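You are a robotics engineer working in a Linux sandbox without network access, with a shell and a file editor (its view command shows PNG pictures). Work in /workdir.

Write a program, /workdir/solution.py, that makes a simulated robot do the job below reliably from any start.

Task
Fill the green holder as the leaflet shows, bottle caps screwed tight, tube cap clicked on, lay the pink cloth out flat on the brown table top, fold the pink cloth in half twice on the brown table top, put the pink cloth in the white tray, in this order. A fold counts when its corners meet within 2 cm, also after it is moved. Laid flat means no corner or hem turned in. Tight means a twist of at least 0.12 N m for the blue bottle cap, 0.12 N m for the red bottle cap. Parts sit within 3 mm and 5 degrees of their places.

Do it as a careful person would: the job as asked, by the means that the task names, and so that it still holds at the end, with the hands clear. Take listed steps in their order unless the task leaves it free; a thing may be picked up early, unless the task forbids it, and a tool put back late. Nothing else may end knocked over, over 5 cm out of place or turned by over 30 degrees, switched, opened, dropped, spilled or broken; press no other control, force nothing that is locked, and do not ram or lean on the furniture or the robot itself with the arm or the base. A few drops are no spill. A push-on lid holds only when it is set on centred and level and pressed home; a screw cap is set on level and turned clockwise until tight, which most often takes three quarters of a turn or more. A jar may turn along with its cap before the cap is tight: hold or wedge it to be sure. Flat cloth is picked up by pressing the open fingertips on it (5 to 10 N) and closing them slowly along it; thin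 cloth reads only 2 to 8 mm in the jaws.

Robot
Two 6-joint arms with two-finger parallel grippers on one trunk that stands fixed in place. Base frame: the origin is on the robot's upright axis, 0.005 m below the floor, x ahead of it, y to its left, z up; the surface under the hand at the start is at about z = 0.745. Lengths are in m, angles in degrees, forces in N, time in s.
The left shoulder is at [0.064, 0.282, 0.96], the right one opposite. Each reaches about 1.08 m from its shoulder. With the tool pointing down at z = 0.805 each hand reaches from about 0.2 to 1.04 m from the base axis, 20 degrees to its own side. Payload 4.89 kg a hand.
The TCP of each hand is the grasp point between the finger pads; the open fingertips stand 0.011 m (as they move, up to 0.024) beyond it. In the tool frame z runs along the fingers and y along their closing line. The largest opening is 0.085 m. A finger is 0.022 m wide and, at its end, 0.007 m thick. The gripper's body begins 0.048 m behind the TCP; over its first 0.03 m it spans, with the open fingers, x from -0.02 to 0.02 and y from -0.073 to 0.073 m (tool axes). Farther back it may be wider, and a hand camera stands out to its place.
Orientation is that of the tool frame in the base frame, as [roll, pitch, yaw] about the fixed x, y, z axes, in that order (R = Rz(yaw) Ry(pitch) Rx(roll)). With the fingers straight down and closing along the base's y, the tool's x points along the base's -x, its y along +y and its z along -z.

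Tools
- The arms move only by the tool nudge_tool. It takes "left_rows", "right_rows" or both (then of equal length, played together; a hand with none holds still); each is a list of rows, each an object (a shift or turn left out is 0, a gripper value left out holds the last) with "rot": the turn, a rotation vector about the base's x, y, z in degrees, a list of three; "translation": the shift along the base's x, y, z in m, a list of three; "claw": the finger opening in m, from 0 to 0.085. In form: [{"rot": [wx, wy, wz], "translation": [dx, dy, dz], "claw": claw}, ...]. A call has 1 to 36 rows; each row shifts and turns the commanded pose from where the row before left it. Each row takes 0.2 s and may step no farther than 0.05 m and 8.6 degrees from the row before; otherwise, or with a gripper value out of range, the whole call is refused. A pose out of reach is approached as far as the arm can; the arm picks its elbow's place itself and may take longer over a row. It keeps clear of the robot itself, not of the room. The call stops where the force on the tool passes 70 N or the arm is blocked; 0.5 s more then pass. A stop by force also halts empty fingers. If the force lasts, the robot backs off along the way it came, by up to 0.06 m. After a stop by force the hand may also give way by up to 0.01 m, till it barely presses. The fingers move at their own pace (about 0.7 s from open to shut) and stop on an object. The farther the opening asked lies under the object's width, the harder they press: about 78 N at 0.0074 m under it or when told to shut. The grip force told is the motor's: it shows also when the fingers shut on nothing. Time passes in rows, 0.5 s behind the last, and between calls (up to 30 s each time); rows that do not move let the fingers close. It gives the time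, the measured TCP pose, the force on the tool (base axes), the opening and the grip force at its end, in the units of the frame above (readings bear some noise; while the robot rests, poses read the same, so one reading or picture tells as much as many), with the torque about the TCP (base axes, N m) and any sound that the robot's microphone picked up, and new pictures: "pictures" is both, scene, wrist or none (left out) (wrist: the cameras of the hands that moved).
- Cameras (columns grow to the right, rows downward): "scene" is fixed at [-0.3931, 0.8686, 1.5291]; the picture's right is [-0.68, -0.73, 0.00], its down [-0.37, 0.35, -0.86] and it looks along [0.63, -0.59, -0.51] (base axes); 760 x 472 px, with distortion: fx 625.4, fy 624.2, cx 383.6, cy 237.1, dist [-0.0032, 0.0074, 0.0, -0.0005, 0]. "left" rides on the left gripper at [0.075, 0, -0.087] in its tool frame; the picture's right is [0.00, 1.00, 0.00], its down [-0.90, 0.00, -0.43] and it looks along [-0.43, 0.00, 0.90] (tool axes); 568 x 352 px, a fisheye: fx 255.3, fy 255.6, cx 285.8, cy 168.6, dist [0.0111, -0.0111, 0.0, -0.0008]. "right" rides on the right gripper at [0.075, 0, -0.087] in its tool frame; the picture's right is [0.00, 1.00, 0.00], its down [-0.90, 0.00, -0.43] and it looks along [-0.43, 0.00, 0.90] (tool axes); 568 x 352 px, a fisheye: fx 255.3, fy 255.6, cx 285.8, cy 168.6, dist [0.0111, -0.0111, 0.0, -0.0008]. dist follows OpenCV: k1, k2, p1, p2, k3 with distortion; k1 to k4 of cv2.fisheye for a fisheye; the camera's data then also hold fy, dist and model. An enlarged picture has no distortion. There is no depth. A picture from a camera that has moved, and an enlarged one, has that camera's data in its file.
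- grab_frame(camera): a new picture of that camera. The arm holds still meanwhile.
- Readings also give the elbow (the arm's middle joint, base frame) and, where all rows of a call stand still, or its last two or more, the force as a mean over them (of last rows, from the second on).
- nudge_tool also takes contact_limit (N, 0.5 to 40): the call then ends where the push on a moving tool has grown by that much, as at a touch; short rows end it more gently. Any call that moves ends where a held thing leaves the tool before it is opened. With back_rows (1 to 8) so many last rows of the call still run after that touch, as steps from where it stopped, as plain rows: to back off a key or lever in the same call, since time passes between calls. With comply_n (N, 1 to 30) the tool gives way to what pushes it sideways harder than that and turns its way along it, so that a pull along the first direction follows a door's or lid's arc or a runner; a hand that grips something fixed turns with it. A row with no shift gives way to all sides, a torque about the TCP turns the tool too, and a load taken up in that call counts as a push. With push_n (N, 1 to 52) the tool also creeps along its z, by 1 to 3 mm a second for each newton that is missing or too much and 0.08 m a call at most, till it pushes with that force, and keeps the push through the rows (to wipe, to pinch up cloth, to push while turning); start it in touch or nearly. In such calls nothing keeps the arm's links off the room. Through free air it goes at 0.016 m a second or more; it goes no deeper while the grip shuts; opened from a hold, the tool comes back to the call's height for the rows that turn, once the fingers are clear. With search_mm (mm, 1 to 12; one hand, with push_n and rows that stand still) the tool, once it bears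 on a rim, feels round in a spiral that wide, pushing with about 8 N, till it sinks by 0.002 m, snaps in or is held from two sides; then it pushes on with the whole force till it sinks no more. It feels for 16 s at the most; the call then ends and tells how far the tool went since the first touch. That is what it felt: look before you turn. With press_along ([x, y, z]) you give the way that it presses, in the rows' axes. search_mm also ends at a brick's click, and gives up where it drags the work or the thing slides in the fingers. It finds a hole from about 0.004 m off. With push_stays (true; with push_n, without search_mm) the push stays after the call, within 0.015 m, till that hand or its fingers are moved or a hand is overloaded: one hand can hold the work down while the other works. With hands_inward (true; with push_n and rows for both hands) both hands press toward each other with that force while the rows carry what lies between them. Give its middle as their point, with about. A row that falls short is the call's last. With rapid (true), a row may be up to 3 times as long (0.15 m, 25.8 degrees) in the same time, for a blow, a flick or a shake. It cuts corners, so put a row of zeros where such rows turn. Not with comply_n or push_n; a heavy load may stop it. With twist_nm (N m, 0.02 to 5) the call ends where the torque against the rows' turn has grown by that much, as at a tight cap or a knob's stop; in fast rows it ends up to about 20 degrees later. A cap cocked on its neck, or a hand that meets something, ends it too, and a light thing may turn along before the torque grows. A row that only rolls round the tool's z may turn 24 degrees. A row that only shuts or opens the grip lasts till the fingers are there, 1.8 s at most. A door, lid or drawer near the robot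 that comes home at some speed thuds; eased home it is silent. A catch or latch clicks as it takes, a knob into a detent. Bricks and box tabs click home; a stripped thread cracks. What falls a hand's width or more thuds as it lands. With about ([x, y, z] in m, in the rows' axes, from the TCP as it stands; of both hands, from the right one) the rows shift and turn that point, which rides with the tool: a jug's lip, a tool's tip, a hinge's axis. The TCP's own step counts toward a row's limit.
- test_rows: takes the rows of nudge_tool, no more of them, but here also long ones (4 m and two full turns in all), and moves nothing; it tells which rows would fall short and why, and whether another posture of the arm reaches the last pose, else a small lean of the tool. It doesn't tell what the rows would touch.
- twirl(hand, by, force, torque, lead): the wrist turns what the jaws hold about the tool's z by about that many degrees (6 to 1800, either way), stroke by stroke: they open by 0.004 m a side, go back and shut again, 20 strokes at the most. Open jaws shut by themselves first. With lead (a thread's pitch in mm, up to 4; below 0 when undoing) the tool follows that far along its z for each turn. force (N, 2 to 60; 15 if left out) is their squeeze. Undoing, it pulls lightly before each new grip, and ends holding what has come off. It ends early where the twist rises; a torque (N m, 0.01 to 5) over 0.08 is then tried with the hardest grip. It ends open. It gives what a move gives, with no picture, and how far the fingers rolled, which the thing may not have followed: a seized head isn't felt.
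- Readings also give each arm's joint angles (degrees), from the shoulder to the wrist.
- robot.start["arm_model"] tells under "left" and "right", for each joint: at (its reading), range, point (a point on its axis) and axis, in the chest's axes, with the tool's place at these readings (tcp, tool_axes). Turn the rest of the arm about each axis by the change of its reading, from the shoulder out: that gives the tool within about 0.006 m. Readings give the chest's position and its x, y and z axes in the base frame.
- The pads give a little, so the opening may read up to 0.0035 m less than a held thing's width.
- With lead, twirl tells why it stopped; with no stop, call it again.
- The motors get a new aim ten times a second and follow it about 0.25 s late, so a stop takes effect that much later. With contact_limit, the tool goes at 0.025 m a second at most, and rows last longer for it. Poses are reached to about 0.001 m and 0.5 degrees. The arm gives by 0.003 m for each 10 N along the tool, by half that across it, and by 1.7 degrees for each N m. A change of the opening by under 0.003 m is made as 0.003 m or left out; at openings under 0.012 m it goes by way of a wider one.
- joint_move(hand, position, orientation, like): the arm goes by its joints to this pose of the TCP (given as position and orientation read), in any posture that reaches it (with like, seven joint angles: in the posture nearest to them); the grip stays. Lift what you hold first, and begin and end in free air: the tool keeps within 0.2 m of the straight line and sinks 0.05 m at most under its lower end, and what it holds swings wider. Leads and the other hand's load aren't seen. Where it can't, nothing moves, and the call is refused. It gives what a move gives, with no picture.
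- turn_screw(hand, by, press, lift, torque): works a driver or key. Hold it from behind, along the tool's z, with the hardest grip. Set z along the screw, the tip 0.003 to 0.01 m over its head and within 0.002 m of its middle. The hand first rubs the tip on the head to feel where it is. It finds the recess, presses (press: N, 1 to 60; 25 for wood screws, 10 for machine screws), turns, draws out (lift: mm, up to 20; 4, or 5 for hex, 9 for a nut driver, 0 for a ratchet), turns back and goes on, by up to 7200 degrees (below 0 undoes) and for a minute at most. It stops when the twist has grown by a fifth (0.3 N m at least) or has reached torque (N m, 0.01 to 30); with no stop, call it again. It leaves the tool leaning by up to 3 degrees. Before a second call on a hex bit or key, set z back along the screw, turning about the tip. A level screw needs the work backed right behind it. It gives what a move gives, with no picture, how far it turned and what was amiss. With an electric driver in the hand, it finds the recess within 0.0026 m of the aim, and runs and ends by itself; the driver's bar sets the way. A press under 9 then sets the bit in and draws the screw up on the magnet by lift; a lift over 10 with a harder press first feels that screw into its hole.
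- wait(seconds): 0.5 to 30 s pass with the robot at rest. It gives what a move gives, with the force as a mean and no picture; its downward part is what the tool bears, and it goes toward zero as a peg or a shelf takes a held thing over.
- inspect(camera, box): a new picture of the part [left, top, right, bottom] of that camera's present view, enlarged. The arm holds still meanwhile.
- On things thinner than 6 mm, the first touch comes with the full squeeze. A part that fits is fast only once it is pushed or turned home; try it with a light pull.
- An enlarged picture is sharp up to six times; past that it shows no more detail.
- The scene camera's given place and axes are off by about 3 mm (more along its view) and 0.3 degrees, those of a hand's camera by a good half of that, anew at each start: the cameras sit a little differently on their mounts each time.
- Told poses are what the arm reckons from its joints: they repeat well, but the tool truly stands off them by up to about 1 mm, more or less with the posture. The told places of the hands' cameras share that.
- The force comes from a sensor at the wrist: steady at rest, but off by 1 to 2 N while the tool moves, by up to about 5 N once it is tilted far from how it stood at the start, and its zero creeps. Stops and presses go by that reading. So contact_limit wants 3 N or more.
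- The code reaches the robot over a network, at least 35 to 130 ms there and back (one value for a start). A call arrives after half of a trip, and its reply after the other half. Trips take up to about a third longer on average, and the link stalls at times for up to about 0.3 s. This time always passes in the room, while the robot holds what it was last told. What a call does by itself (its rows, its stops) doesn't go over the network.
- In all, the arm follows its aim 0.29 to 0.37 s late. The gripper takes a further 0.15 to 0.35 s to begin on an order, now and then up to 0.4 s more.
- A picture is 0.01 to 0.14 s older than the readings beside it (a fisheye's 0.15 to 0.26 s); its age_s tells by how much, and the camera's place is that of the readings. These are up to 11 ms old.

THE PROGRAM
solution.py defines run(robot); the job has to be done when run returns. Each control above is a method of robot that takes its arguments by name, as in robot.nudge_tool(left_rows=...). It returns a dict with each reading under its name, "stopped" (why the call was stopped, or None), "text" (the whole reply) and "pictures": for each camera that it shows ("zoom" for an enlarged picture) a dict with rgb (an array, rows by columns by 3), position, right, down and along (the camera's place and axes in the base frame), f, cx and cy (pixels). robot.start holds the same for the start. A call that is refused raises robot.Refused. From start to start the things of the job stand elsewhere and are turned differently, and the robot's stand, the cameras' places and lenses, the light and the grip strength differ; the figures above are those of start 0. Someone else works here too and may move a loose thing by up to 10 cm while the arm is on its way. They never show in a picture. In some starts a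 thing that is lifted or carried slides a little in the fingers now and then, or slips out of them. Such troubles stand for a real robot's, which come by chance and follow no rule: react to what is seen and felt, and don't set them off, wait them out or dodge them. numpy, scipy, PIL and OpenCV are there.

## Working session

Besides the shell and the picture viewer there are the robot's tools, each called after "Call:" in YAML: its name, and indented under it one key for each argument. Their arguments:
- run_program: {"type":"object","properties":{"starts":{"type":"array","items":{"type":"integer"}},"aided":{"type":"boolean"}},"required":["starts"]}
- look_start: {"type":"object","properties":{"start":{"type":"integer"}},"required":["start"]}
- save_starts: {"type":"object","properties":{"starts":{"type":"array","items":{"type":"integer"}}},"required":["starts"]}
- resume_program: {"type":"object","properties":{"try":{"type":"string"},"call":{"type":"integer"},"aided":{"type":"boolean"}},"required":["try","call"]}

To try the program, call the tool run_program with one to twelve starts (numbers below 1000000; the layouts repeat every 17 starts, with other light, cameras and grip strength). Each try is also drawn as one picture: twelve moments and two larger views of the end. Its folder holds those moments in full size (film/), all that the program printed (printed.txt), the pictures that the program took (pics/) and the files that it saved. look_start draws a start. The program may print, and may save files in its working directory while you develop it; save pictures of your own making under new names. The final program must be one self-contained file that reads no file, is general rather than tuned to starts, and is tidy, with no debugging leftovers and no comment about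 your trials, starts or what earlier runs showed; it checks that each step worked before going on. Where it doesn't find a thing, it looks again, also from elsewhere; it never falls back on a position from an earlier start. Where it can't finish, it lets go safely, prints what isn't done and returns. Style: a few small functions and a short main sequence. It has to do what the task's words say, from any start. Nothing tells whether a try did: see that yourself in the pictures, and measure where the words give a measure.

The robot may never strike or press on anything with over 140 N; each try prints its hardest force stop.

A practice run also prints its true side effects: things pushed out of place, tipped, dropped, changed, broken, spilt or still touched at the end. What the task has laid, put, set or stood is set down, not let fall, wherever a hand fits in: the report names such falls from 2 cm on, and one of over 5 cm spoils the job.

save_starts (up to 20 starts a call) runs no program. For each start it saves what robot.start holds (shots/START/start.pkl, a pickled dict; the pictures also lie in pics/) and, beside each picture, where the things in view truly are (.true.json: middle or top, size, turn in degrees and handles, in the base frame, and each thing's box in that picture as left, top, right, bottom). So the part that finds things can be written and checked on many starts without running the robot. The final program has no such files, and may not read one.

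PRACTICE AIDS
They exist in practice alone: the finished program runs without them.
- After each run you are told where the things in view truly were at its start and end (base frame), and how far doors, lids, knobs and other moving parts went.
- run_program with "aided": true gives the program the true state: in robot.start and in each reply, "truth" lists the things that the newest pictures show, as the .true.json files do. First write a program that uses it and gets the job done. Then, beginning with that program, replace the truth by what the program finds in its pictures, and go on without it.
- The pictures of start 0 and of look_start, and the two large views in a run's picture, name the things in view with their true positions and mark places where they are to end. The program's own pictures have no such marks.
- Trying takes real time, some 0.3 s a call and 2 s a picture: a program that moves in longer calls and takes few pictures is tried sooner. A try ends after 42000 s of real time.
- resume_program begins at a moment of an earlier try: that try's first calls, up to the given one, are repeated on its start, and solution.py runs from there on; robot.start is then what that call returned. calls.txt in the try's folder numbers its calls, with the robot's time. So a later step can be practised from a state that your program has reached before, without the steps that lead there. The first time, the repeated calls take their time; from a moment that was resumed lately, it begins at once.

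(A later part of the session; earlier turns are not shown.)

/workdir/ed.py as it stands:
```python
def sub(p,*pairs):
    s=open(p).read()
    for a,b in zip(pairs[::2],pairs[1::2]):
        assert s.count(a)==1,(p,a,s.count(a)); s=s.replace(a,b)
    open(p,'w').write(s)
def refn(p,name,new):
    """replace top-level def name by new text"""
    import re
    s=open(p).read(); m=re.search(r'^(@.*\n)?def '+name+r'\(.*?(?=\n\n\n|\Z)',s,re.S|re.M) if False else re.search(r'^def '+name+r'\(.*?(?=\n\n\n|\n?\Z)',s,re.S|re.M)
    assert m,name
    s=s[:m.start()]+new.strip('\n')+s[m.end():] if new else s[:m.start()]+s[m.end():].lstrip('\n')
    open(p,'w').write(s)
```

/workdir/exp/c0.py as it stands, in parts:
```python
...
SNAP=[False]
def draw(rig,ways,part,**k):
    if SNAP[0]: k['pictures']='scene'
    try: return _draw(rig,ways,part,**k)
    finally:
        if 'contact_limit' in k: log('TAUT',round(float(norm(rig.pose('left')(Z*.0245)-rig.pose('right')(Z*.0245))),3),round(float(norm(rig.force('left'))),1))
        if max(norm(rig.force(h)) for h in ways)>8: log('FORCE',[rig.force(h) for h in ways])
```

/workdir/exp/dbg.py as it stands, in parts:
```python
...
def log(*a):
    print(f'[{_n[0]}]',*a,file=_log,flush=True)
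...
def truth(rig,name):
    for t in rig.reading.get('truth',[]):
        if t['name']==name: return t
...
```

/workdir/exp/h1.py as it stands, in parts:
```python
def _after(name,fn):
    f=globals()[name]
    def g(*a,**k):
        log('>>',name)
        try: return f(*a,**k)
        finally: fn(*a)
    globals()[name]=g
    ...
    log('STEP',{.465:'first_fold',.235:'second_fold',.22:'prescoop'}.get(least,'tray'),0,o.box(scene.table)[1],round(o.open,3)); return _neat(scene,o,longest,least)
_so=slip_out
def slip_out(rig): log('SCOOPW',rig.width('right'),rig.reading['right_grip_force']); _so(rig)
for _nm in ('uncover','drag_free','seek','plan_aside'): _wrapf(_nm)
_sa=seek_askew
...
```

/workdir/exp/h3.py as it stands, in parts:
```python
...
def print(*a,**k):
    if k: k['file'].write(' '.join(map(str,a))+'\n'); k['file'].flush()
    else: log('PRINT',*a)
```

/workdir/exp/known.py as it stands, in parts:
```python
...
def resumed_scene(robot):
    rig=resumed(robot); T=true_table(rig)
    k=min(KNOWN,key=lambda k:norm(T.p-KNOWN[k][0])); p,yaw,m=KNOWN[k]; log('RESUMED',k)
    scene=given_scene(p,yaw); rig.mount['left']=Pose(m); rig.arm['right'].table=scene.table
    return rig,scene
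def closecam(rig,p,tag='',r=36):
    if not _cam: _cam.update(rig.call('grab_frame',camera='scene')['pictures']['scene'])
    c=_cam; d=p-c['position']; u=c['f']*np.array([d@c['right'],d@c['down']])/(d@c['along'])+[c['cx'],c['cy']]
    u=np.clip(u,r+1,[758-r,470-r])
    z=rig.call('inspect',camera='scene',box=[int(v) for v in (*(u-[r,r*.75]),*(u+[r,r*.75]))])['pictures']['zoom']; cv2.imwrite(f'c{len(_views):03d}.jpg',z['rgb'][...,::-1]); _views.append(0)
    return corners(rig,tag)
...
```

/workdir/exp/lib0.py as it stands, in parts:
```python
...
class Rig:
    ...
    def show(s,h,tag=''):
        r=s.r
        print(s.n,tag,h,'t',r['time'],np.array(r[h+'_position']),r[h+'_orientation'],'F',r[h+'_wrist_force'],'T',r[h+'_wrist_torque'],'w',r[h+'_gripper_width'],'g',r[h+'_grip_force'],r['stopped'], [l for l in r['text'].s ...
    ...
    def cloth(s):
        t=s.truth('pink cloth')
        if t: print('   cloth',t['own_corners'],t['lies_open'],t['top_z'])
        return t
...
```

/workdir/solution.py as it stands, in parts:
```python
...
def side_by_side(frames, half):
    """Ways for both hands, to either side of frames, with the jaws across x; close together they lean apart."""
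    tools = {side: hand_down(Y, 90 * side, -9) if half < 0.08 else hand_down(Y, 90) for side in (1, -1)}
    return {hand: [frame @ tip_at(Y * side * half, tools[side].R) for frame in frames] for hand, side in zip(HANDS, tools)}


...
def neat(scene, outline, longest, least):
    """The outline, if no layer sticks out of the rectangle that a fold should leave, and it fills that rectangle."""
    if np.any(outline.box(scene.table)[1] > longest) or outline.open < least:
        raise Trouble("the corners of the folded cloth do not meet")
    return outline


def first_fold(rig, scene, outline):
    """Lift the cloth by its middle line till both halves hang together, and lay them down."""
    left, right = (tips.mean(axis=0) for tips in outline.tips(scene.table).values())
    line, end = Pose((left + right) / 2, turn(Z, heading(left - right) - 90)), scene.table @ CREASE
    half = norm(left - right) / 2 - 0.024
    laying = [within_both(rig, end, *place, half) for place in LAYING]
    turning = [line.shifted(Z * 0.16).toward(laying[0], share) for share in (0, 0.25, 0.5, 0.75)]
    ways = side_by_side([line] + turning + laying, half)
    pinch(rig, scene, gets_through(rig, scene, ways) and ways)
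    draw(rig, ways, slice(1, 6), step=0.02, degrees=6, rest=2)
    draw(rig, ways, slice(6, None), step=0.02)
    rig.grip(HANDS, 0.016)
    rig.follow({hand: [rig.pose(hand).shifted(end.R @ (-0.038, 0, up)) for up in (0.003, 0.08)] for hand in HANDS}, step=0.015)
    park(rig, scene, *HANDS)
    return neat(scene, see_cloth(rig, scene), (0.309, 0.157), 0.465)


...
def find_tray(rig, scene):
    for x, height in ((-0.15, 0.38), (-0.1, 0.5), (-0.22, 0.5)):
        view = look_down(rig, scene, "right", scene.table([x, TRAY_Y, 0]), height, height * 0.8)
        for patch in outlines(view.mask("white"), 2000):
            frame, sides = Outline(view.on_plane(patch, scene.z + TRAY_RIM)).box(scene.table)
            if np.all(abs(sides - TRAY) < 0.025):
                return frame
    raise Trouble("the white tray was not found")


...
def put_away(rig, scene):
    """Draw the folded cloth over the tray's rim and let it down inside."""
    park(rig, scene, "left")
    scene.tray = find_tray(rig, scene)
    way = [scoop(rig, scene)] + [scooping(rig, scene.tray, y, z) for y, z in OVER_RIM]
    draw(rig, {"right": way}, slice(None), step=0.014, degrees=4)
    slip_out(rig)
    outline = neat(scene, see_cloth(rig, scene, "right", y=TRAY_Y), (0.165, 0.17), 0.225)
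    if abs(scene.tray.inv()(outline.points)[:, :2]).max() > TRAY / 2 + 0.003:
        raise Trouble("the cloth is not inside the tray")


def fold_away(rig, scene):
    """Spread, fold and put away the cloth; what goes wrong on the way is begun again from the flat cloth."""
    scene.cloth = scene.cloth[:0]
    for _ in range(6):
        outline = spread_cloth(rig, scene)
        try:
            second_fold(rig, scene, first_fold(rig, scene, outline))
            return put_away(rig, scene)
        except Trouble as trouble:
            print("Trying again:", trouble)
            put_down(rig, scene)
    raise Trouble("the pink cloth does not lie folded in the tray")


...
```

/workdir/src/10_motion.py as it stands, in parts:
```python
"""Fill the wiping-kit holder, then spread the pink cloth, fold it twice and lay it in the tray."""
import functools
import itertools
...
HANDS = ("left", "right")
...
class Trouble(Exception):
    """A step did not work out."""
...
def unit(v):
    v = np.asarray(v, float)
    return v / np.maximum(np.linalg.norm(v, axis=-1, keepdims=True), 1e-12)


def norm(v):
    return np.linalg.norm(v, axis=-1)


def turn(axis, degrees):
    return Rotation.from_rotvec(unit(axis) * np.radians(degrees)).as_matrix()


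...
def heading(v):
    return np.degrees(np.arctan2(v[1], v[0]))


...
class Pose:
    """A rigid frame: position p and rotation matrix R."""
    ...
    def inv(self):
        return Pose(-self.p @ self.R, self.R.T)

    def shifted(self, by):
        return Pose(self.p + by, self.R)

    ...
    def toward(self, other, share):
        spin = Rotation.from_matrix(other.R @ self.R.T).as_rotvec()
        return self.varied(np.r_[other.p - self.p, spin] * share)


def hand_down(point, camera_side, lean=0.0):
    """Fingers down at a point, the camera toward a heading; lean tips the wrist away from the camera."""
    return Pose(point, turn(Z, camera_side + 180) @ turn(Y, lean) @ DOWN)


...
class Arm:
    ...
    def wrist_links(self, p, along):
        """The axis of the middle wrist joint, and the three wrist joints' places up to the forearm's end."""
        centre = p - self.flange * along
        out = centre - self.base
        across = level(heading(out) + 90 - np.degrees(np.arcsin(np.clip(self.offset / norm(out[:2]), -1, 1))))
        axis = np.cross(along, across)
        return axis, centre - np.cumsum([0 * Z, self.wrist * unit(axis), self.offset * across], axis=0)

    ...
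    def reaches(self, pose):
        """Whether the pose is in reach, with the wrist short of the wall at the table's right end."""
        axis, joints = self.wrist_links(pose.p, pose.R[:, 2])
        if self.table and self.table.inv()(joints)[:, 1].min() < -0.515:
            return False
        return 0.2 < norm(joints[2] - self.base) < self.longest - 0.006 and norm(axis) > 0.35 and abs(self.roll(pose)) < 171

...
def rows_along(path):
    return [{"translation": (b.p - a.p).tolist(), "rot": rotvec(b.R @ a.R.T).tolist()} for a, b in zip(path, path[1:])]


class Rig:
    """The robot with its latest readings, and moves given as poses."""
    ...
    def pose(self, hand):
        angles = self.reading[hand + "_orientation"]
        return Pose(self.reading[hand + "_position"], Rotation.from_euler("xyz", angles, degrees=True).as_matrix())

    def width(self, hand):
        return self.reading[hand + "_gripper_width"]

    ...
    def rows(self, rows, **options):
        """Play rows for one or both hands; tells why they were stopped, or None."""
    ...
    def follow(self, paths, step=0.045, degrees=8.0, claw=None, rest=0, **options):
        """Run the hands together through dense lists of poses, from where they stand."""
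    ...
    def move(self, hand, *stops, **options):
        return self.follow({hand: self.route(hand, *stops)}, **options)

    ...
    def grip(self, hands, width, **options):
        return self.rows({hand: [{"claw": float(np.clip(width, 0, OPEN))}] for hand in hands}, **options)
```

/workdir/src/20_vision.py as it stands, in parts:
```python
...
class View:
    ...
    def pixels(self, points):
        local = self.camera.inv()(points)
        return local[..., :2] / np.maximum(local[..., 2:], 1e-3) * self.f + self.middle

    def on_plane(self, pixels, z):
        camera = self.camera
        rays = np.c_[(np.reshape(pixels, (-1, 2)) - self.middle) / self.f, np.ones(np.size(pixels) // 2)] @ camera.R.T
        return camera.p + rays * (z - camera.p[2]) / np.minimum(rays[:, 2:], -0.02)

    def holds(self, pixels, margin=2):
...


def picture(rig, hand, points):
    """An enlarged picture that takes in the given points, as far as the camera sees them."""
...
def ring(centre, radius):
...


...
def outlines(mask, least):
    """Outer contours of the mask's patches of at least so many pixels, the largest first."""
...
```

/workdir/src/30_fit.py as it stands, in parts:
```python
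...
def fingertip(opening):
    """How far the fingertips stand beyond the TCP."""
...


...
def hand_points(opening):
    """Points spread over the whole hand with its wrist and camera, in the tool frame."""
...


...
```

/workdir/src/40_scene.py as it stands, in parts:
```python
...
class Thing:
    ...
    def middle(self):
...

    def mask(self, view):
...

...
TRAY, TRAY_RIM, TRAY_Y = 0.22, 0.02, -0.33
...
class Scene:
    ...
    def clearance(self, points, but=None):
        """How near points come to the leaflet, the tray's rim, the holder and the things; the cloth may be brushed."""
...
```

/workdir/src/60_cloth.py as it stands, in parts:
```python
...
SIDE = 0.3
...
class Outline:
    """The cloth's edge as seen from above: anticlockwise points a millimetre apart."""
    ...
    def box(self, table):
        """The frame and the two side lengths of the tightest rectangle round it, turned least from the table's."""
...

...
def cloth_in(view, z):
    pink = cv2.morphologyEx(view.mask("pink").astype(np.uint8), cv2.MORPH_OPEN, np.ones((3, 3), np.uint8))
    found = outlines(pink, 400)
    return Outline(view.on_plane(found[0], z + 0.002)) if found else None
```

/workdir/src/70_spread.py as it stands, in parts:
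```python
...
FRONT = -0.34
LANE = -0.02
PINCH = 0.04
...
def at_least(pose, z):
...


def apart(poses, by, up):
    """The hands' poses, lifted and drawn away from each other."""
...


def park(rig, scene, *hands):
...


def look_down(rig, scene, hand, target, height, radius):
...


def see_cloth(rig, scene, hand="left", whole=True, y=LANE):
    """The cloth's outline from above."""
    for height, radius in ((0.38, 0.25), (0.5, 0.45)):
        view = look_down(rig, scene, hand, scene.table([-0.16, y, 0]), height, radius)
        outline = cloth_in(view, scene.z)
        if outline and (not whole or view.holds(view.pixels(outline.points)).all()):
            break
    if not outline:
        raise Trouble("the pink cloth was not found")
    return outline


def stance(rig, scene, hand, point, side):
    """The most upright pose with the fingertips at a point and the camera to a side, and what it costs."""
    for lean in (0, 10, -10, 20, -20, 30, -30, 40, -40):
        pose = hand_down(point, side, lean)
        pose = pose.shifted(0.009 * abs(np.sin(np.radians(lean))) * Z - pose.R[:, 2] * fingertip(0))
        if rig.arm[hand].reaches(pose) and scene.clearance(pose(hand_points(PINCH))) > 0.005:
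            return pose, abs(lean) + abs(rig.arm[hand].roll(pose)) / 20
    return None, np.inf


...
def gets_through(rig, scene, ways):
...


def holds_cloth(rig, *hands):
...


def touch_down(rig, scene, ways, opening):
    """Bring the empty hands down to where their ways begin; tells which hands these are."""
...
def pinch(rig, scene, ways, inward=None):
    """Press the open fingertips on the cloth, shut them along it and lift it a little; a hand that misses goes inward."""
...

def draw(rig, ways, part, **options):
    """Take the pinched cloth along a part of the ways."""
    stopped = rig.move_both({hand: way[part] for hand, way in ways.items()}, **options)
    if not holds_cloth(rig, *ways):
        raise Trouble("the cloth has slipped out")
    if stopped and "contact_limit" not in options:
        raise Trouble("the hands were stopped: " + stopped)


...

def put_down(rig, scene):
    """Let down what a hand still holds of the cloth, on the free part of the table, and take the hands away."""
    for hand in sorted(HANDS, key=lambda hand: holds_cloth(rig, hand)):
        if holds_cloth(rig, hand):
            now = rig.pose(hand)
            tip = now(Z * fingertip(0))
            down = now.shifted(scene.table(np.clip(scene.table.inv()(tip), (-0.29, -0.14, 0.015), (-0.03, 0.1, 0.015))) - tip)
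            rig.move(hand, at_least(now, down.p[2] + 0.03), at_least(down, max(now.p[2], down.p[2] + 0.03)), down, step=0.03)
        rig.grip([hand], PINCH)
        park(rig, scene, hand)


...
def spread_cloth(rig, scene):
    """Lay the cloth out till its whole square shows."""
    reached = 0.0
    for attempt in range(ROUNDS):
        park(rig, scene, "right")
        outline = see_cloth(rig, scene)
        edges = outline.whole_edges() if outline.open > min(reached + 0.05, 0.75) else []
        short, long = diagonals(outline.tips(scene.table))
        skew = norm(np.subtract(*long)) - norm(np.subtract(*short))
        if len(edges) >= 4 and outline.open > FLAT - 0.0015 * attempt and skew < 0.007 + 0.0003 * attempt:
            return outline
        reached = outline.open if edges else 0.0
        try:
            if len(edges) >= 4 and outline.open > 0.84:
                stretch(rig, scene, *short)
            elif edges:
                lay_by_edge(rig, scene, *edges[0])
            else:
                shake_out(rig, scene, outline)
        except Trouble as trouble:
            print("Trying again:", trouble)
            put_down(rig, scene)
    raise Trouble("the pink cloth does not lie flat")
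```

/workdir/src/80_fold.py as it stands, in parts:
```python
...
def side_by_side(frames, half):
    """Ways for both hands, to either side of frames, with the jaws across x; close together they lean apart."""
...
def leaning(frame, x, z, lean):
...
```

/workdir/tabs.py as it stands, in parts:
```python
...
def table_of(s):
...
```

```bash
cd /workdir && grep "t=" runs/068_start10/log.txt | cut -c1-300 | sed -n 2,12p; grep -il "leant\|wall" runs/*/printed.txt runs/*/log.txt | head; cat tabs.py | head -30; cat dev.py | head -40
```

```text
[5]     t=693.2 w=79 nudge  l:[0.4143, 0.0233, 0.7748] [139.5, 6.6, 81.4] F[1.8, 0.5, 0.2] T[-0.08, 0.21, -0.11] w0.0402 g0.1 r:[0.4087, -0.0958, 0.7747] [-139.8, 6.5, -87.5] F[2.4, -0.3, 1.9] T[-0.03, 0.42, 0.08] w0.0406 g0.0 
[6]     t=695.1 w=83 nudge {'contact_limit': 8} l:[0.4146, 0.0218, 0.7458] [139.4, 6.6, 81.3] F[1.2, 1.0, 3.6] T[-0.1, 0.14, -0.11] w0.0406 g1.2 r:[0.4084, -0.0954, 0.7462] [-139.4, 7.3, -87.0] F[1.7, -1.1, 5.0] T[0.0, 0.27, 0.13] w0.041 g1.5 
[9]     t=698.8 w=104 nudge  l:[0.4265, 0.0206, 0.7648] [139.8, 6.9, 81.2] F[1.2, 0.2, 2.3] T[-0.02, 0.16, -0.06] w0.0023 g55.3 r:[0.4205, -0.0959, 0.7644] [-139.6, 7.3, -87.1] F[1.3, -1.3, 4.9] T[0.05, 0.35, 0.16] w0.0023 g54.8 
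[11]     t=701.8 w=123 nudge  l:[0.542, 0.0153, 0.9287] [167.6, 8.9, 85.1] F[0.9, 0.0, 0.1] T[-0.02, 0.14, -0.04] w0.0023 g54.6 r:[0.5347, -0.1026, 0.9291] [-167.7, 8.6, -90.9] F[1.1, -0.1, 1.2] T[-0.04, 0.19, 0.01] w0.0023 g55.1 
[13]     t=707.0 w=150 nudge  l:[0.6942, -0.3327, 0.9325] [156.1, 8.1, 83.5] F[0.7, 0.6, -0.6] T[-0.11, 0.15, -0.07] w0.0023 g54.7 r:[0.6891, -0.4505, 0.9313] [-156.1, 8.3, -89.5] F[1.1, -0.2, 1.5] T[-0.03, 0.27, 0.07] w0.0023 g54.2 
[15]     t=711.1 w=174 nudge  l:[0.5476, -0.326, 0.7755] [147.3, 7.4, 82.1] F[2.2, -0.1, 1.7] T[0.0, 0.15, -0.05] w0.0023 g55.1 r:[0.5423, -0.4439, 0.7742] [-147.5, 7.5, -87.9] F[2.0, -0.4, 1.3] T[-0.01, 0.33, 0.07] w0.0023 g55.0 
[17]     t=712.5 w=183 nudge  l:[0.5475, -0.326, 0.7747] [147.3, 7.4, 82.1] F[1.2, 0.1, 0.3] T[-0.02, 0.18, -0.05] w0.0164 g0.1 r:[0.5423, -0.4439, 0.7742] [-147.5, 7.5, -87.9] F[2.0, -0.6, 1.4] T[0.01, 0.34, 0.09] w0.0164 g0.0 
[18]     t=714.6 w=186 nudge  l:[0.521, -0.3253, 0.8547] [147.3, 7.4, 82.1] F[1.5, 0.3, -0.6] T[-0.07, 0.15, -0.07] w0.0164 g0.1 r:[0.516, -0.4429, 0.8541] [-147.5, 7.5, -87.9] F[1.8, -0.9, 0.9] T[0.04, 0.3, 0.09] w0.0164 g0.0 
[20]     t=718.8 w=190 nudge  l:[0.4607, 0.2951, 0.9857] [-179.7, 0.2, -179.9] F[-0.2, 0.6, -0.7] T[-0.06, -0.01, -0.01] w0.0164 g0.0 r:[0.4245, -0.4234, 0.986] [-179.7, 0.1, -179.9] F[0.4, -0.3, 0.0] T[0.04, 0.08, 0.01] w0.0164 g0.0 
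[21]     t=720.9 w=191 nudge  r:[0.657, -0.4029, 1.0183] [179.9, -8.6, 179.9] F[-0.2, -0.1, 0.0] T[0.01, 0.01, 0.01] w0.085 g0.1 
runs/006_start13/printed.txt
runs/006_start5/printed.txt
runs/006_start6/printed.txt
runs/006_start8/printed.txt
runs/018_start12/log.txt
runs/042_start0/log.txt
runs/061_start1/log.txt
from dev import *
import json
def table_of(s):
    for f in sorted(glob.glob(f'/workdir/shots/{s}/pics/*.true.json')):
        d=json.load(open(f)); d=d if isinstance(d,list) else d.get('things',d)
        for t in d:
            if t['name']=='white tray':
                R=turn(Z,t['yaw']+90); return Pose(np.r_[t['centre'][:2],t['foot_top_z'][0]]+R@[0.15,0.33,0],R)
if __name__=='__main__':
  for s in range(17):
    T=table_of(s); st=pickle.load(open(f'shots/{s}/start.pkl','rb'))
    print(s,T.p.round(3),round(heading(T.R[:,0]),1),'rbase',T.inv()([0.06,-0.42,0.96]).round(2),'rhand',T.inv()(st['right_position']).round(2),'relbow',T.inv()(st['right_elbow']).round(2),'lhand',np.round(st['left_position'],2))
import glob,pickle,sys
for _f in sorted(glob.glob('/workdir/src/*.py')): exec(compile(open(_f).read(),_f,'exec'))
np.set_printoptions(precision=4,suppress=True,linewidth=200)
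_start=pickle.load(open('/workdir/shots/0/start.pkl','rb'))
class FakeRobot: start=_start
def load(f,rig=None,mount=False):
    d=pickle.load(open(f,'rb')); rig=rig or Rig(FakeRobot); rig.reading.update(d['reading'])
    if mount: rig.mount.update({h:Pose(*m) for h,m in d['mount'].items()})
    rig.browns=dict(d.get('browns',{}))
    d['pic']['rgb']=cv2.imdecode(d['pic']['rgb'],1)
    v=View(rig,d['hand'],d['pic']); v.truth={t['name']:t for t in d['reading'].get('truth',[])}; v.call=d['call']; v.rig=rig
    return v
def bgr(v): return np.ascontiguousarray(v.rgb[...,::-1]).astype(np.uint8)
PAL=np.array([[60,90,120],[255,255,255],[200,160,255],[0,255,255],[0,128,255],[0,0,255],[200,0,150],[255,0,0],[160,160,0],[0,200,0],[0,0,0]],np.uint8)
def montage(ims,cols,out,w=None):
    if w: ims=[cv2.resize(i,(w,w*i.shape[0]//i.shape[1]),interpolation=cv2.INTER_AREA) for i in ims]
    ims=ims+[np.zeros_like(ims[0])]*(-len(ims)%cols)
    cv2.imwrite(out,np.vstack([np.hstack(ims[i:i+cols]) for i in range(0,len(ims),cols)]))
```

View /workdir/runs/068_start10/film.png

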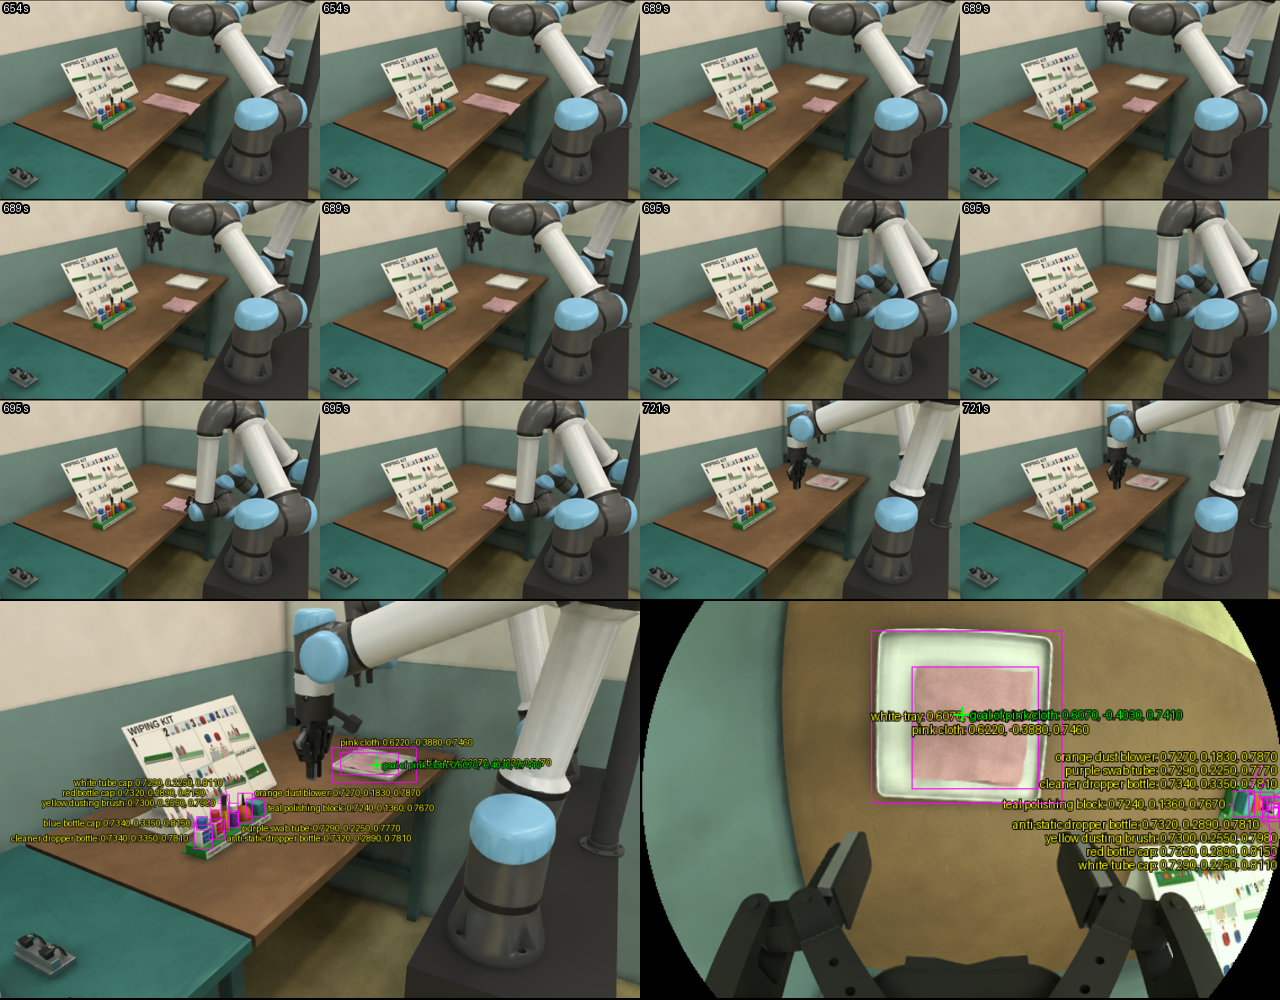

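```bash
cd /workdir && grep -n "\.table = \|\.table=" src/*.py; cat > t_reach.py <<'E'
from tabs import *
for s in range(17):
    T=table_of(s); rig=Rig(FakeRobot); rig.arm['right'].table=T
    row=[]
    for sh in (0,.03,.06,.09,.12):
        end=T@Pose(np.array([-.205,-.318,.004])+sh*unit([-.5,.86,0]))
        ok=[l for l in range(12,50,3) if rig.arm['left'].reaches(side_by_side([leaning(end,.145,.17,l)],.055)['left'][0])]
        p=side_by_side([leaning(end,.145,.17,24)],.055)['right'][0]
        row.append((ok[0] if ok else None, round(T.inv()(rig.arm['right'].wrist_links(p.p,p.R[:,2])[1])[:,1].min().item(),3)))
    print(s,row,T.inv()(rig.arm['right'].base).round(2), rig.arm['right'].offset)
E
python3 t_reach.py; grep -h "leant" runs/042_start0/log.txt runs/061_start1/log.txt | cut -c1-500
```

```text
src/10_motion.py:104:        self.table = None
src/40_scene.py:176:        self.holder, self.table = holder, holder @ TABLE_FROM_HOLDER
src/50_kit.py:71:    rig.arm["right"].table = scene.table
0 [(36, -0.492), (21, -0.471), (12, -0.45), (12, -0.429), (12, -0.408)] [-0.73 -0.28  0.21] 0.13396422487026124
1 [(None, -0.513), (None, -0.491), (39, -0.47), (27, -0.448), (18, -0.426)] [-0.86 -0.33  0.21] 0.13396422487026124
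2 [(33, -0.518), (21, -0.496), (12, -0.475), (12, -0.454), (12, -0.433)] [-0.77 -0.38  0.21] 0.13396422487026124
3 [(21, -0.506), (12, -0.485), (12, -0.464), (12, -0.443), (12, -0.422)] [-0.75 -0.33  0.22] 0.13396422487026124
4 [(21, -0.527), (12, -0.505), (12, -0.483), (12, -0.461), (12, -0.44)] [-0.83 -0.41  0.22] 0.13396422487026124
5 [(39, -0.514), (27, -0.493), (18, -0.472), (12, -0.451), (12, -0.431)] [-0.75 -0.37  0.21] 0.13396422487026124
6 [(18, -0.527), (12, -0.506), (12, -0.485), (12, -0.465), (12, -0.444)] [-0.7  -0.44  0.22] 0.13396422487026124
7 [(48, -0.505), (30, -0.484), (21, -0.462), (12, -0.441), (12, -0.42)] [-0.77 -0.32  0.22] 0.13396422487026124
8 [(None, -0.52), (None, -0.498), (42, -0.475), (30, -0.453), (21, -0.431)] [-0.91 -0.35  0.23] 0.13396422487026124
9 [(45, -0.508), (30, -0.487), (21, -0.466), (12, -0.446), (12, -0.425)] [-0.72 -0.35  0.22] 0.13396422487026124
10 [(24, -0.511), (15, -0.49), (12, -0.47), (12, -0.45), (12, -0.43)] [-0.7  -0.38  0.22] 0.13396422487026124
11 [(27, -0.507), (18, -0.486), (12, -0.465), (12, -0.445), (12, -0.425)] [-0.7  -0.35  0.23] 0.13396422487026124
12 [(None, -0.512), (45, -0.49), (30, -0.468), (21, -0.447), (12, -0.425)] [-0.84 -0.33  0.21] 0.13396422487026124
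13 [(48, -0.503), (33, -0.482), (21, -0.461), (12, -0.44), (12, -0.419)] [-0.75 -0.32  0.21] 0.13396422487026124
14 [(30, -0.517), (21, -0.495), (12, -0.473), (12, -0.452), (12, -0.43)] [-0.84 -0.36  0.21] 0.13396422487026124
15 [(15, -0.53), (12, -0.509), (12, -0.488), (12, -0.467), (12, -0.446)] [-0.72 -0.45  0.22] 0.13396422487026124
16 [(None, -0.521), (42, -0.499), (30, -0.477), (21, -0.455), (12, -0.434)] [-0.87 -0.37  0.21] 0.13396422487026124
[14]     t=281.6 w=98 nudge  r:[0.6409, -0.4092, 0.7942] [140.0, -0.5, -174.0] F[-0.4, -0.6, -0.3] T[0.05, -0.1, -0.02] w0.0032 g15.8 ['the right forearm leant on something, up to 79 N', 'hardest press of base, trunk or arm so far: 78 N', 'stops so far: 1', 'stopped in row 7 (right hand): the arm was blocked (forearm on something outside); the commanded pose is now the measured one']
[17]     t=284.4 w=114 nudge  r:[0.6401, -0.4189, 0.8104] [139.9, -0.7, -173.6] F[-0.3, -0.1, -0.1] T[-0.02, -0.08, -0.02] w0.0151 g0.1 ['the right forearm leant on something, up to 66 N', 'hardest press of base, trunk or arm so far: 78 N', 'stops so far: 2', 'stopped in row 4 (right hand): the arm was blocked (forearm on something outside); the commanded pose is now the measured one']
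[18]     t=285.3 w=118 nudge  r:[0.6386, -0.4187, 0.8162] [139.8, -0.8, -173.6] F[0.0, -1.0, -0.2] T[0.09, -0.05, 0.0] w0.0623 g0.0 ['the right forearm leant on something, up to 42 N', 'hardest press of base, trunk or arm so far: 78 N', 'stops so far: 3', 'stopped in row 2 (right hand): the arm was blocked; the commanded pose is now the measured one']
[301]     t=706.2 w=776 nudge  l:[0.7113, 0.1684, 0.8222] [-173.0, -72.7, 22.6] F[-2.1, -1.1, -1.3] T[0.03, -0.23, -0.07] w0.034 g10.1 ['the left forearm leant on something, up to 64 N', 'hardest press of base, trunk or arm so far: 46 N', 'stops so far: 1', 'stopped in row 16 (left hand): the arm was blocked (forearm on something outside); the commanded pose is now the measured one']
[302]     t=710.0 w=780 nudge  l:[0.7697, 0.1832, 0.7898] [-179.7, 15.2, 3.3] F[-0.1, -0.6, 0.0] T[0.09, -0.02, -0.01] w0.034 g11.0 ['the left forearm leant on something, up to 22 N', 'hardest press of base, trunk or arm so far: 46 N', 'stops so far: 1']
[314]     t=739.7 w=806 nudge  l:[0.7124, 0.1687, 0.8224] [-171.4, -72.5, 20.9] F[-1.8, -0.8, -0.8] T[0.0, -0.16, -0.08] w0.034 g10.5 ['the left forearm leant on something, up to 69 N', 'hardest press of base, trunk or arm so far: 46 N', 'stops so far: 2', 'stopped in row 16 (left hand): the arm was blocked (forearm on something outside); the commanded pose is now the measured one']
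[315]     t=743.5 w=810 nudge  l:[0.77, 0.1819, 0.7897] [-179.9, 15.3, 2.4] F[0.3, -0.4, -0.5] T[0.06, 0.06, -0.02] w0.034 g10.3 ['the left forearm leant on something, up to 10 N', 'hardest press of base, trunk or arm so far: 46 N', 'stops so far: 2']
[327]     t=773.7 w=836 nudge  l:[0.7059, 0.1719, 0.841] [-176.8, -74.3, 26.7] F[-1.4, -1.1, -0.8] T[0.01, -0.14, -0.03] w0.034 g9.9 ['the left forearm leant on something, up to 275 N', 'hardest press of base, trunk or arm so far: 261 N', 'stops so far: 3', 'stopped in row 16 (left hand): the arm was blocked (forearm on something outside); the commanded pose is now the measured one']
[340]     t=807.3 w=867 nudge  l:[0.7068, 0.1685, 0.8318] [-172.1, -72.3, 21.9] F[-2.2, -0.8, -0.6] T[0.0, -0.14, -0.12] w0.034 g10.0 ['the left forearm leant on something, up to 67 N', 'hardest press of base, trunk or arm so far: 261 N', 'stops so far: 4', 'stopped in row 16 (left hand): the arm was blocked (forearm on something outside); the commanded pose is now the measured one']
[353]     t=841.5 w=897 nudge  l:[0.7051, 0.169, 0.8325] [-173.4, -72.7, 23.1] F[-2.3, -0.7, -0.4] T[-0.03, -0.12, -0.14] w0.034 g10.2 ['the left forearm leant on something, up to 55 N', 'hardest press of base, trunk or arm so far: 261 N', 'stops so far: 5', 'stopped in row 16 (left hand): the arm was blocked (forearm on something outside); the commanded pose is now the measured one']
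[366]     t=875.6 w=927 nudge  l:[0.7055, 0.1682, 0.8332] [-172.9, -72.8, 22.4] F[-1.8, -1.0, -1.0] T[0.02, -0.18, -0.07] w0.0336 g12.4 ['the left forearm leant on something, up to 57 N', 'hardest press of base, trunk or arm so far: 261 N', 'stops so far: 6', 'stopped in row 16 (left hand): the arm was blocked (forearm on something outside); the commanded pose is now the measured one']
[379]     t=909.6 w=958 nudge  l:[0.7052, 0.1689, 0.8319] [-172.9, -72.6, 22.6] F[-1.8, -0.6, -1.2] T[0.02, -0.2, -0.11] w0.034 g11.5 ['the left forearm leant on something, up to 62 N', 'hardest press of base, trunk or arm so far: 261 N', 'stops so far: 7', 'stopped in row 16 (left hand): the arm was blocked (forearm on something outside); the commanded pose is now the measured one']
[392]     t=943.4 w=987 nudge  l:[0.7066, 0.1691, 0.8342] [-171.7, -72.6, 21.5] F[-1.9, -0.4, -0.6] T[-0.02, -0.14, -0.14] w0.034 g10.3 ['the left forearm leant on something, up to 63 N', 'hardest press of base, trunk or arm so far: 261 N', 'stops so far: 8', 'stopped in row 16 (left hand): the arm was blocked (forearm on something outside); the commanded pose is now the measured one']
[405]     t=977.4 w=1017 nudge  l:[0.7044, 0.1695, 0.8331] [-172.4, -72.9, 21.7] F[-2.0, -1.3, -0.4] T[0.0, -0.12, -0.04] w0.034 g10.8 ['the left forearm leant on something, up to 57 N', 'hardest press of base, trunk or arm so far: 261 N', 'stops so far: 9', 'stopped in row 16 (left hand): the arm was blocked (forearm on something outside); the commanded pose is now the measured one']
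[418]     t=1011.4 w=1047 nudge  l:[0.7052, 0.1708, 0.837] [-177.2, -73.8, 27.1] F[-2.6, -1.2, -1.0] T[0.02, -0.18, -0.09] w0.034 g10.6 ['the left forearm leant on something, up to 260 N', 'hardest press of base, trunk or arm so far: 261 N', 'stops so far: 10', 'stopped in row 16 (left hand): the arm was blocked (forearm on something outside); the commanded pose is now the measured one']
[431]     t=1044.3 w=1076 nudge  l:[0.7114, 0.1697, 0.8227] [-171.0, -72.6, 20.8] F[-2.4, -0.6, -0.8] T[-0.02, -0.16, -0.14] w0.034 g10.3 ['the left forearm leant on something, up to 65 N', 'hardest press of base, trunk or arm so far: 261 N', 'stops so far: 11', 'stopped in row 16 (left hand): the arm was blocked (forearm on something outside); the commanded pose is now the measured one']
[432]     t=1048.1 w=1081 nudge  l:[0.7673, 0.1785, 0.791] [-179.9, 14.9, 3.2] F[-0.3, -0.7, -0.9] T[0.09, 0.0, -0.02] w0.034 g11.0 ['the left forearm leant on something, up to 12 N', 'hardest press of base, trunk or arm so far: 261 N', 'stops so far: 11']
```

```bash
cd /workdir && cp src/80_fold.py exp/old_80_fold.py.txt && cat > src/80_fold.py <<'E'


# ---------------------------------------------------------------- folding the cloth and putting it away

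HALF = SIDE / 2
OVERHANG = 0.014
PIN = 0.007
CLOSE = HALF / 2 - 0.02
# Where the first crease is laid: facing the tray, with its near end just over the table's edge.
CREASE = Pose([FRONT - OVERHANG + HALF - 0.003, -0.035, 0], turn(Z, 90))
# Ways of the fingertips, as (x, z, lean of the wrists toward -x): from the crease, the strip's far end, the tray's middle.
LAYING = ((0.17, 0.15, 12), (0.14, 0.12, 16), (0.03, 0.025, 32), (0, 0.012, 32))
DRAWING = ((-0.243, 0.115, 25), (-0.17, 0.115, 5), (-0.115, 0.085, -10))
FOLDING = ((-0.029, 0.045, -25), (-0.01, 0.027, -25))
INTO_TRAY = ((0.09, 0.175, 12), (0.09, 0.149, 12), (0.07, 0.119, 16), (-0.025, 0.031, 32), (-0.055, 0.018, 32))
# The same from the table's edge.
LIFTING = ((0.02, 0.05, 35), (0.08, 0.12, 20), (0.11, 0.175, 12))


def tip_at(point, R):
    return Pose(point - R[:, 2] * fingertip(0), R)


def side_by_side(frames, half=CLOSE):
    """Ways for both hands, to either side of frames, with the jaws across x; close together they lean apart."""
    tools = {side: hand_down(Y, 90 * side, -9) if half < 0.08 else hand_down(Y, 90) for side in (1, -1)}
    return {hand: [frame @ tip_at(Y * side * half, tools[side].R) for frame in frames] for hand, side in zip(HANDS, tools)}


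def leaning(frame, x, z, lean):
    return frame @ Pose([x, 0, z], turn(Y, -lean))


def both_reach(rig, frame, half=CLOSE):
    return all(rig.arm[hand].reaches(pose) for hand, (pose,) in side_by_side([frame], half).items())


def along(rig, frame, places, half=CLOSE):
    """Frames for hands side by side through places, with the wrists drawn back as far as their reach asks."""
    options = ([leaning(frame, x, z, each) for each in range(lean, 50, 3)] for x, z, lean in places)
    return [next((each for each in leant if both_reach(rig, each, half)), leant[-1]) for leant in options]


def let_go(rig, scene, opening, *away):
    """Open both hands, take them off the cloth by way of the given shifts, and park them."""
    rig.grip(HANDS, opening)
    rig.follow({hand: [rig.pose(hand).shifted(by) for by in away] for hand in HANDS}, step=0.015)
    park(rig, scene, *HANDS)


def neat(scene, outline, longest, least):
    """The outline, if no layer sticks out of the rectangle that a fold should leave, and it fills that rectangle."""
    if np.any(outline.box(scene.table)[1] > longest) or outline.open < least:
        raise Trouble("the corners of the folded cloth do not meet")
    return outline


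def first_fold(rig, scene, outline):
    """Lift the cloth by its middle line till both halves hang together, and lay them down."""
    left, right = (tips.mean(axis=0) for tips in outline.tips(scene.table).values())
    line, end = Pose((left + right) / 2, turn(Z, heading(left - right) - 90)), scene.table @ CREASE
    half = norm(left - right) / 2 - 0.024
    laying = along(rig, end, LAYING, half)
    turning = [line.shifted(Z * 0.16).toward(laying[0], share) for share in (0, 0.25, 0.5, 0.75)]
    ways = side_by_side([line] + turning + laying, half)
    pinch(rig, scene, gets_through(rig, scene, ways) and ways)
    draw(rig, ways, slice(1, 6), step=0.02, degrees=6, rest=2)
    draw(rig, ways, slice(6, None), step=0.02)
    let_go(rig, scene, 0.016, end.R @ (-0.038, 0, 0.003), end.R @ (-0.038, 0, 0.08))
    return neat(scene, see_cloth(rig, scene), (0.309, 0.157), 0.465)


def take_at_edge(rig, scene, edge, onward):
    """Pin all layers at the table's edge with the upper fingers and shut the lower ones on them; gives the ways onward."""
    pinning = lambda lean, opening: leaning(edge, PIN, 0.004, lean) @ Pose([-opening / 2, 0, fingertip(opening) - fingertip(0)])
    for lean in (45, 40, 35, 30):
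        ways = side_by_side([pinning(lean, PINCH)] + onward)
        if gets_through(rig, scene, ways):
            break
    else:
        raise Trouble("the hands cannot get at the table's edge")
    touch_down(rig, scene, ways, PINCH)
    openings = np.linspace(PINCH, 0.013, 7).tolist() + [0.0]
    closing = side_by_side([pinning(lean, each).shifted(Z * max(0, 0.006 - each / 3)) for each in openings])
    rig.rows({hand: [{**row, "claw": claw} for row, claw in zip([{}] + rows_along(way), openings[1:] + [0.0])] + [{}] * 4
              for hand, way in closing.items()})
    return {hand: way[1:] for hand, way in ways.items()}


def edge_by(scene, corner):
    """The place on the table's edge that lies half a strip's width to the right of a corner."""
    return scene.table @ Pose([FRONT, scene.table.inv()(corner)[1] - HALF / 2, 0])


def second_fold(rig, scene, outline):
    """Lift the strip's near end, draw its middle up to the table's edge, and lay that end on the far one."""
    tips = outline.tips(scene.table)
    edge = edge_by(scene, tips["left"][0])
    left, right = (edge.inv()(each)[:, 0] for each in tips.values())
    bite, far = PIN - (left[0] + right[0]) / 2, edge @ Pose(X * (HALF - OVERHANG))
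    draw(rig, take_at_edge(rig, scene, edge, along(rig, far @ Pose(X * bite), DRAWING)), step=0.014, degrees=5, rest=1)
    seen = far.inv()(cloth_in(picture(rig, "left", ring(far(Y * HALF / 2), 0.06)), scene.z + 0.004).points)
    x, y, _ = seen[np.argmax(seen @ (1, 1, 0))]
    end = far @ Pose([x + (right[1] - left[1]) / 2 - bite, y - HALF / 2, 0])
    draw(rig, side_by_side(along(rig, end, FOLDING)), step=0.014, degrees=5)
    let_go(rig, scene, 0.05, Z * 0.06)
    return neat(scene, see_cloth(rig, scene), (0.161, 0.165), 0.235)


def find_tray(rig, scene):
    for x, height in ((-0.17, 0.38), (-0.1, 0.5), (-0.22, 0.5)):
        view = look_down(rig, scene, "right", scene.table([x, TRAY_Y + 0.03, 0]), height, height * 0.8)
        for patch in outlines(view.mask("white"), 2000):
            frame, sides = Outline(view.on_plane(patch, scene.z + TRAY_RIM)).box(scene.table)
            if np.all(abs(sides - TRAY) < 0.025):
                return frame
    raise Trouble("the white tray was not found")


def slide_tray(rig, scene, to):
    """Take the tray by its near rim and slide it to a place."""
    hold = tip_at(np.array([0.003 - TRAY / 2, 0, 0.008]), hand_down(Y, -90).R)
    for _ in range(3):
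        if norm(scene.tray.p - to.p) < 0.012:
            return
        rig.move("right", (scene.tray @ hold).shifted(Z * 0.05), claw=0.03)
        rig.move("right", scene.tray @ hold, step=0.006, contact_limit=6)
        rig.grip(["right"], 0.002)
        rig.move("right", to @ hold, step=0.012)
        rig.grip(["right"], 0.03)
        scene.tray = find_tray(rig, scene)


def put_away(rig, scene, outline):
    """Draw the tray within reach of both hands, lay the stack in it by its spine, and put the tray back."""
    home = scene.tray = find_tray(rig, scene)
    places = [home.toward(scene.table @ Pose([-0.215, -0.21, 0]), share) for share in np.linspace(0, 1, 6)]
    try:
        slide_tray(rig, scene, next((each for each in places if both_reach(rig, leaning(each, 0.095, 0.175, 27))), places[-1]))
        edge = edge_by(scene, outline.tips(scene.table)["left"][0])
        ways = take_at_edge(rig, scene, edge, along(rig, edge, LIFTING) + along(rig, scene.tray @ Pose(Y * 0.008), INTO_TRAY))
        draw(rig, ways, slice(4), step=0.02, degrees=6, rest=2)
        draw(rig, ways, slice(4, None), step=0.015)
        let_go(rig, scene, 0.016, scene.tray.R @ (-0.022, 0, 0.006), scene.tray.R @ (-0.024, 0, 0.08))
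    finally:
        put_down(rig, scene)
        slide_tray(rig, scene, home)
    outline = neat(scene, see_cloth(rig, scene, "right", y=TRAY_Y), (0.165, 0.17), 0.225)
    if abs(scene.tray.inv()(outline.points)[:, :2]).max() > TRAY / 2:
        raise Trouble("the cloth is not inside the tray")


def fold_away(rig, scene):
    """Spread, fold and put away the cloth; what goes wrong on the way is begun again from the flat cloth."""
    scene.cloth = scene.cloth[:0]
    for _ in range(6):
        outline = spread_cloth(rig, scene)
        try:
            return put_away(rig, scene, second_fold(rig, scene, first_fold(rig, scene, outline)))
        except Trouble as trouble:
            print("Trying again:", trouble)
            put_down(rig, scene)
    raise Trouble("the pink cloth does not lie folded in the tray")
E
python3 - <<'E'
from ed import *
sub('src/70_spread.py','def draw(rig, ways, part, **options):','def draw(rig, ways, part=slice(None), **options):',
 'scene.clearance(pose(hand_points(PINCH))) > 0.005','all(scene.clearance(pose(hand_points(each))) > 0.005 for each in (PINCH, 0))')
refn('src/70_spread.py','put_down','''def put_down(rig, scene):
    """Let down what a hand still holds of the cloth, on the free part of the table, and take the hands away."""
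    for last, hand in enumerate(sorted(HANDS, key=lambda hand: holds_cloth(rig, hand))):
        if last and holds_cloth(rig, hand):
            way = [hand_down(scene.table(place), 180) for place in ((-0.19, 0.06, 0.33), (-0.17, -0.1, 0.045))]
            rig.move(hand, at_least(rig.pose(hand), scene.z + 0.15), *way, step=0.03)
        rig.grip([hand], PINCH)
        park(rig, scene, hand)
''')
sub('src/60_cloth.py','''    return Outline(view.on_plane(found[0], z + 0.002)) if found else None''','''    if not found:
        raise Trouble("the pink cloth was not found")
    return Outline(view.on_plane(found[0], z + 0.002))''')
refn('src/70_spread.py','see_cloth','''def see_cloth(rig, scene, hand="left", whole=True, y=LANE):
    """The cloth's outline from above; from higher up if it does not show."""
    view = look_down(rig, scene, hand, scene.table([-0.16, y, 0]), 0.38, 0.25)
    with contextlib.suppress(Trouble):
        outline = cloth_in(view, scene.z)
        if not whole or view.holds(view.pixels(outline.points)).all():
            return outline
    return cloth_in(look_down(rig, scene, hand, scene.table([-0.16, y, 0]), 0.5, 0.45), scene.z)
''')
sub('src/10_motion.py','import functools','import contextlib\nimport functools')
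sub('exp/c0.py','def draw(rig,ways,part,**k):','def draw(rig,ways,part=slice(None),**k):')
sub('exp/h1.py','''_so=slip_out
def slip_out(rig): log('SCOOPW',rig.width('right'),rig.reading['right_grip_force']); _so(rig)
''','''_after('take_at_edge',lambda rig,*a: log('SCOOPW',f"{rig.width('left')},{rig.width('right')}"))
_after('slide_tray',lambda rig,s,to: log('TRAY',s.table.inv()(s.tray.p),s.table.inv()(to.p),truth(rig,'white tray') and s.table.inv()(truth(rig,'white tray')['centre'])))
''')
E
cat > exp/i3.py <<'E'
_lg=let_go
def let_go(rig,scene,*a):
    p=(rig.pose('left').p+rig.pose('right').p)/2; closecam(rig,p-Z*.02,'held',40); _lg(rig,scene,*a); closecam(rig,p-Z*.02,'free',40)
def run(robot):
    rig,scene=resumed_scene(robot); 
    both=both_reach
    o=second_fold(rig, scene, first_fold(rig, scene, spread_cloth(rig,scene)))
    rig.arm['left'].longest-=.09
    put_away(rig, scene, o)
E
./b.sh exp/k0.py exp/c0.py exp/h1.py exp/res.py exp/known.py exp/i3.py
```

```text
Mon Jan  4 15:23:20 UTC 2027
```

Call:
resume_program:
  try: "runs/047_start10"
  call: 224
  aided: true

```text
start 10: the program ran to its end; ended at 698 s after 57 calls; force stops 0; side effects: wk tray was pushed out of place; picture: runs/070_start10/film.png
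truly, at the start (base frame, m): cleaner dropper bottle middle [0.646, 0.278, 0.777], turned -122.0 degrees; anti-static dropper bottle middle [0.571, 0.332, 0.777], turned -171.0 degrees; yellow dusting brush middle [0.522, 0.293, 0.744], turned 90.0 degrees; purple swab tube middle [0.527, 0.206, 0.773], turned 81.0 degrees; orange dust blower middle [0.648, -0.017, 0.783], turned -34.0 degrees; teal polishing block middle [0.588, 0.444, 0.763], turned 143.0 degrees; blue bottle cap middle [0.576, 0.174, 0.748], turned -175.0 degrees; red bottle cap middle [0.555, 0.037, 0.748], turned -148.0 degrees; white tube cap middle [0.656, 0.124, 0.745], turned 1.0 degrees; pink cloth middle [0.658, -0.137, 0.753], its own corners [[0.667, -0.08, 0.738], [0.727, -0.158, 0.738], [0.715, -0.253, 0.738], [0.602, -0.123, 0.742]], 29% lying open; brown table top top [0.774, -0.081, 0.737], turned -93.0 degrees; tray top [0.607, -0.403, 0.741], turned -93.0 degrees; white tray middle [0.607, -0.403, 0.747], turned -93.0 degrees; wiping kit leaflet middle [0.914, 0.103, 0.869], turned -92.0 degrees
truly, at the end (base frame, m): cleaner dropper bottle middle [0.734, 0.335, 0.781], turned -91.0 degrees; anti-static dropper bottle middle [0.732, 0.289, 0.781], turned -92.0 degrees; yellow dusting brush middle [0.73, 0.255, 0.798], turned 103.0 degrees; purple swab tube middle [0.729, 0.225, 0.777], turned 21.0 degrees; orange dust blower middle [0.727, 0.183, 0.787], turned -68.0 degrees; teal polishing block middle [0.724, 0.136, 0.767], turned 87.0 degrees; blue bottle cap middle [0.734, 0.335, 0.815], turned -70.0 degrees; red bottle cap middle [0.732, 0.289, 0.815], turned -32.0 degrees; white tube cap middle [0.729, 0.225, 0.811], turned -61.0 degrees; pink cloth middle [0.518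, -0.038, 0.741], its own corners [[0.586, 0.027, 0.748], [0.588, 0.029, 0.745], [0.592, 0.029, 0.744], [0.594, 0.029, 0.743]], 26% lying open; brown table top top [0.774, -0.081, 0.737], turned -93.0 degrees; tray top [0.56, -0.306, 0.741], turned -93.0 degrees; white tray middle [0.56, -0.306, 0.747], turned -93.0 degrees; wiping kit leaflet middle [0.914, 0.103, 0.869], turned -92.0 degrees
```

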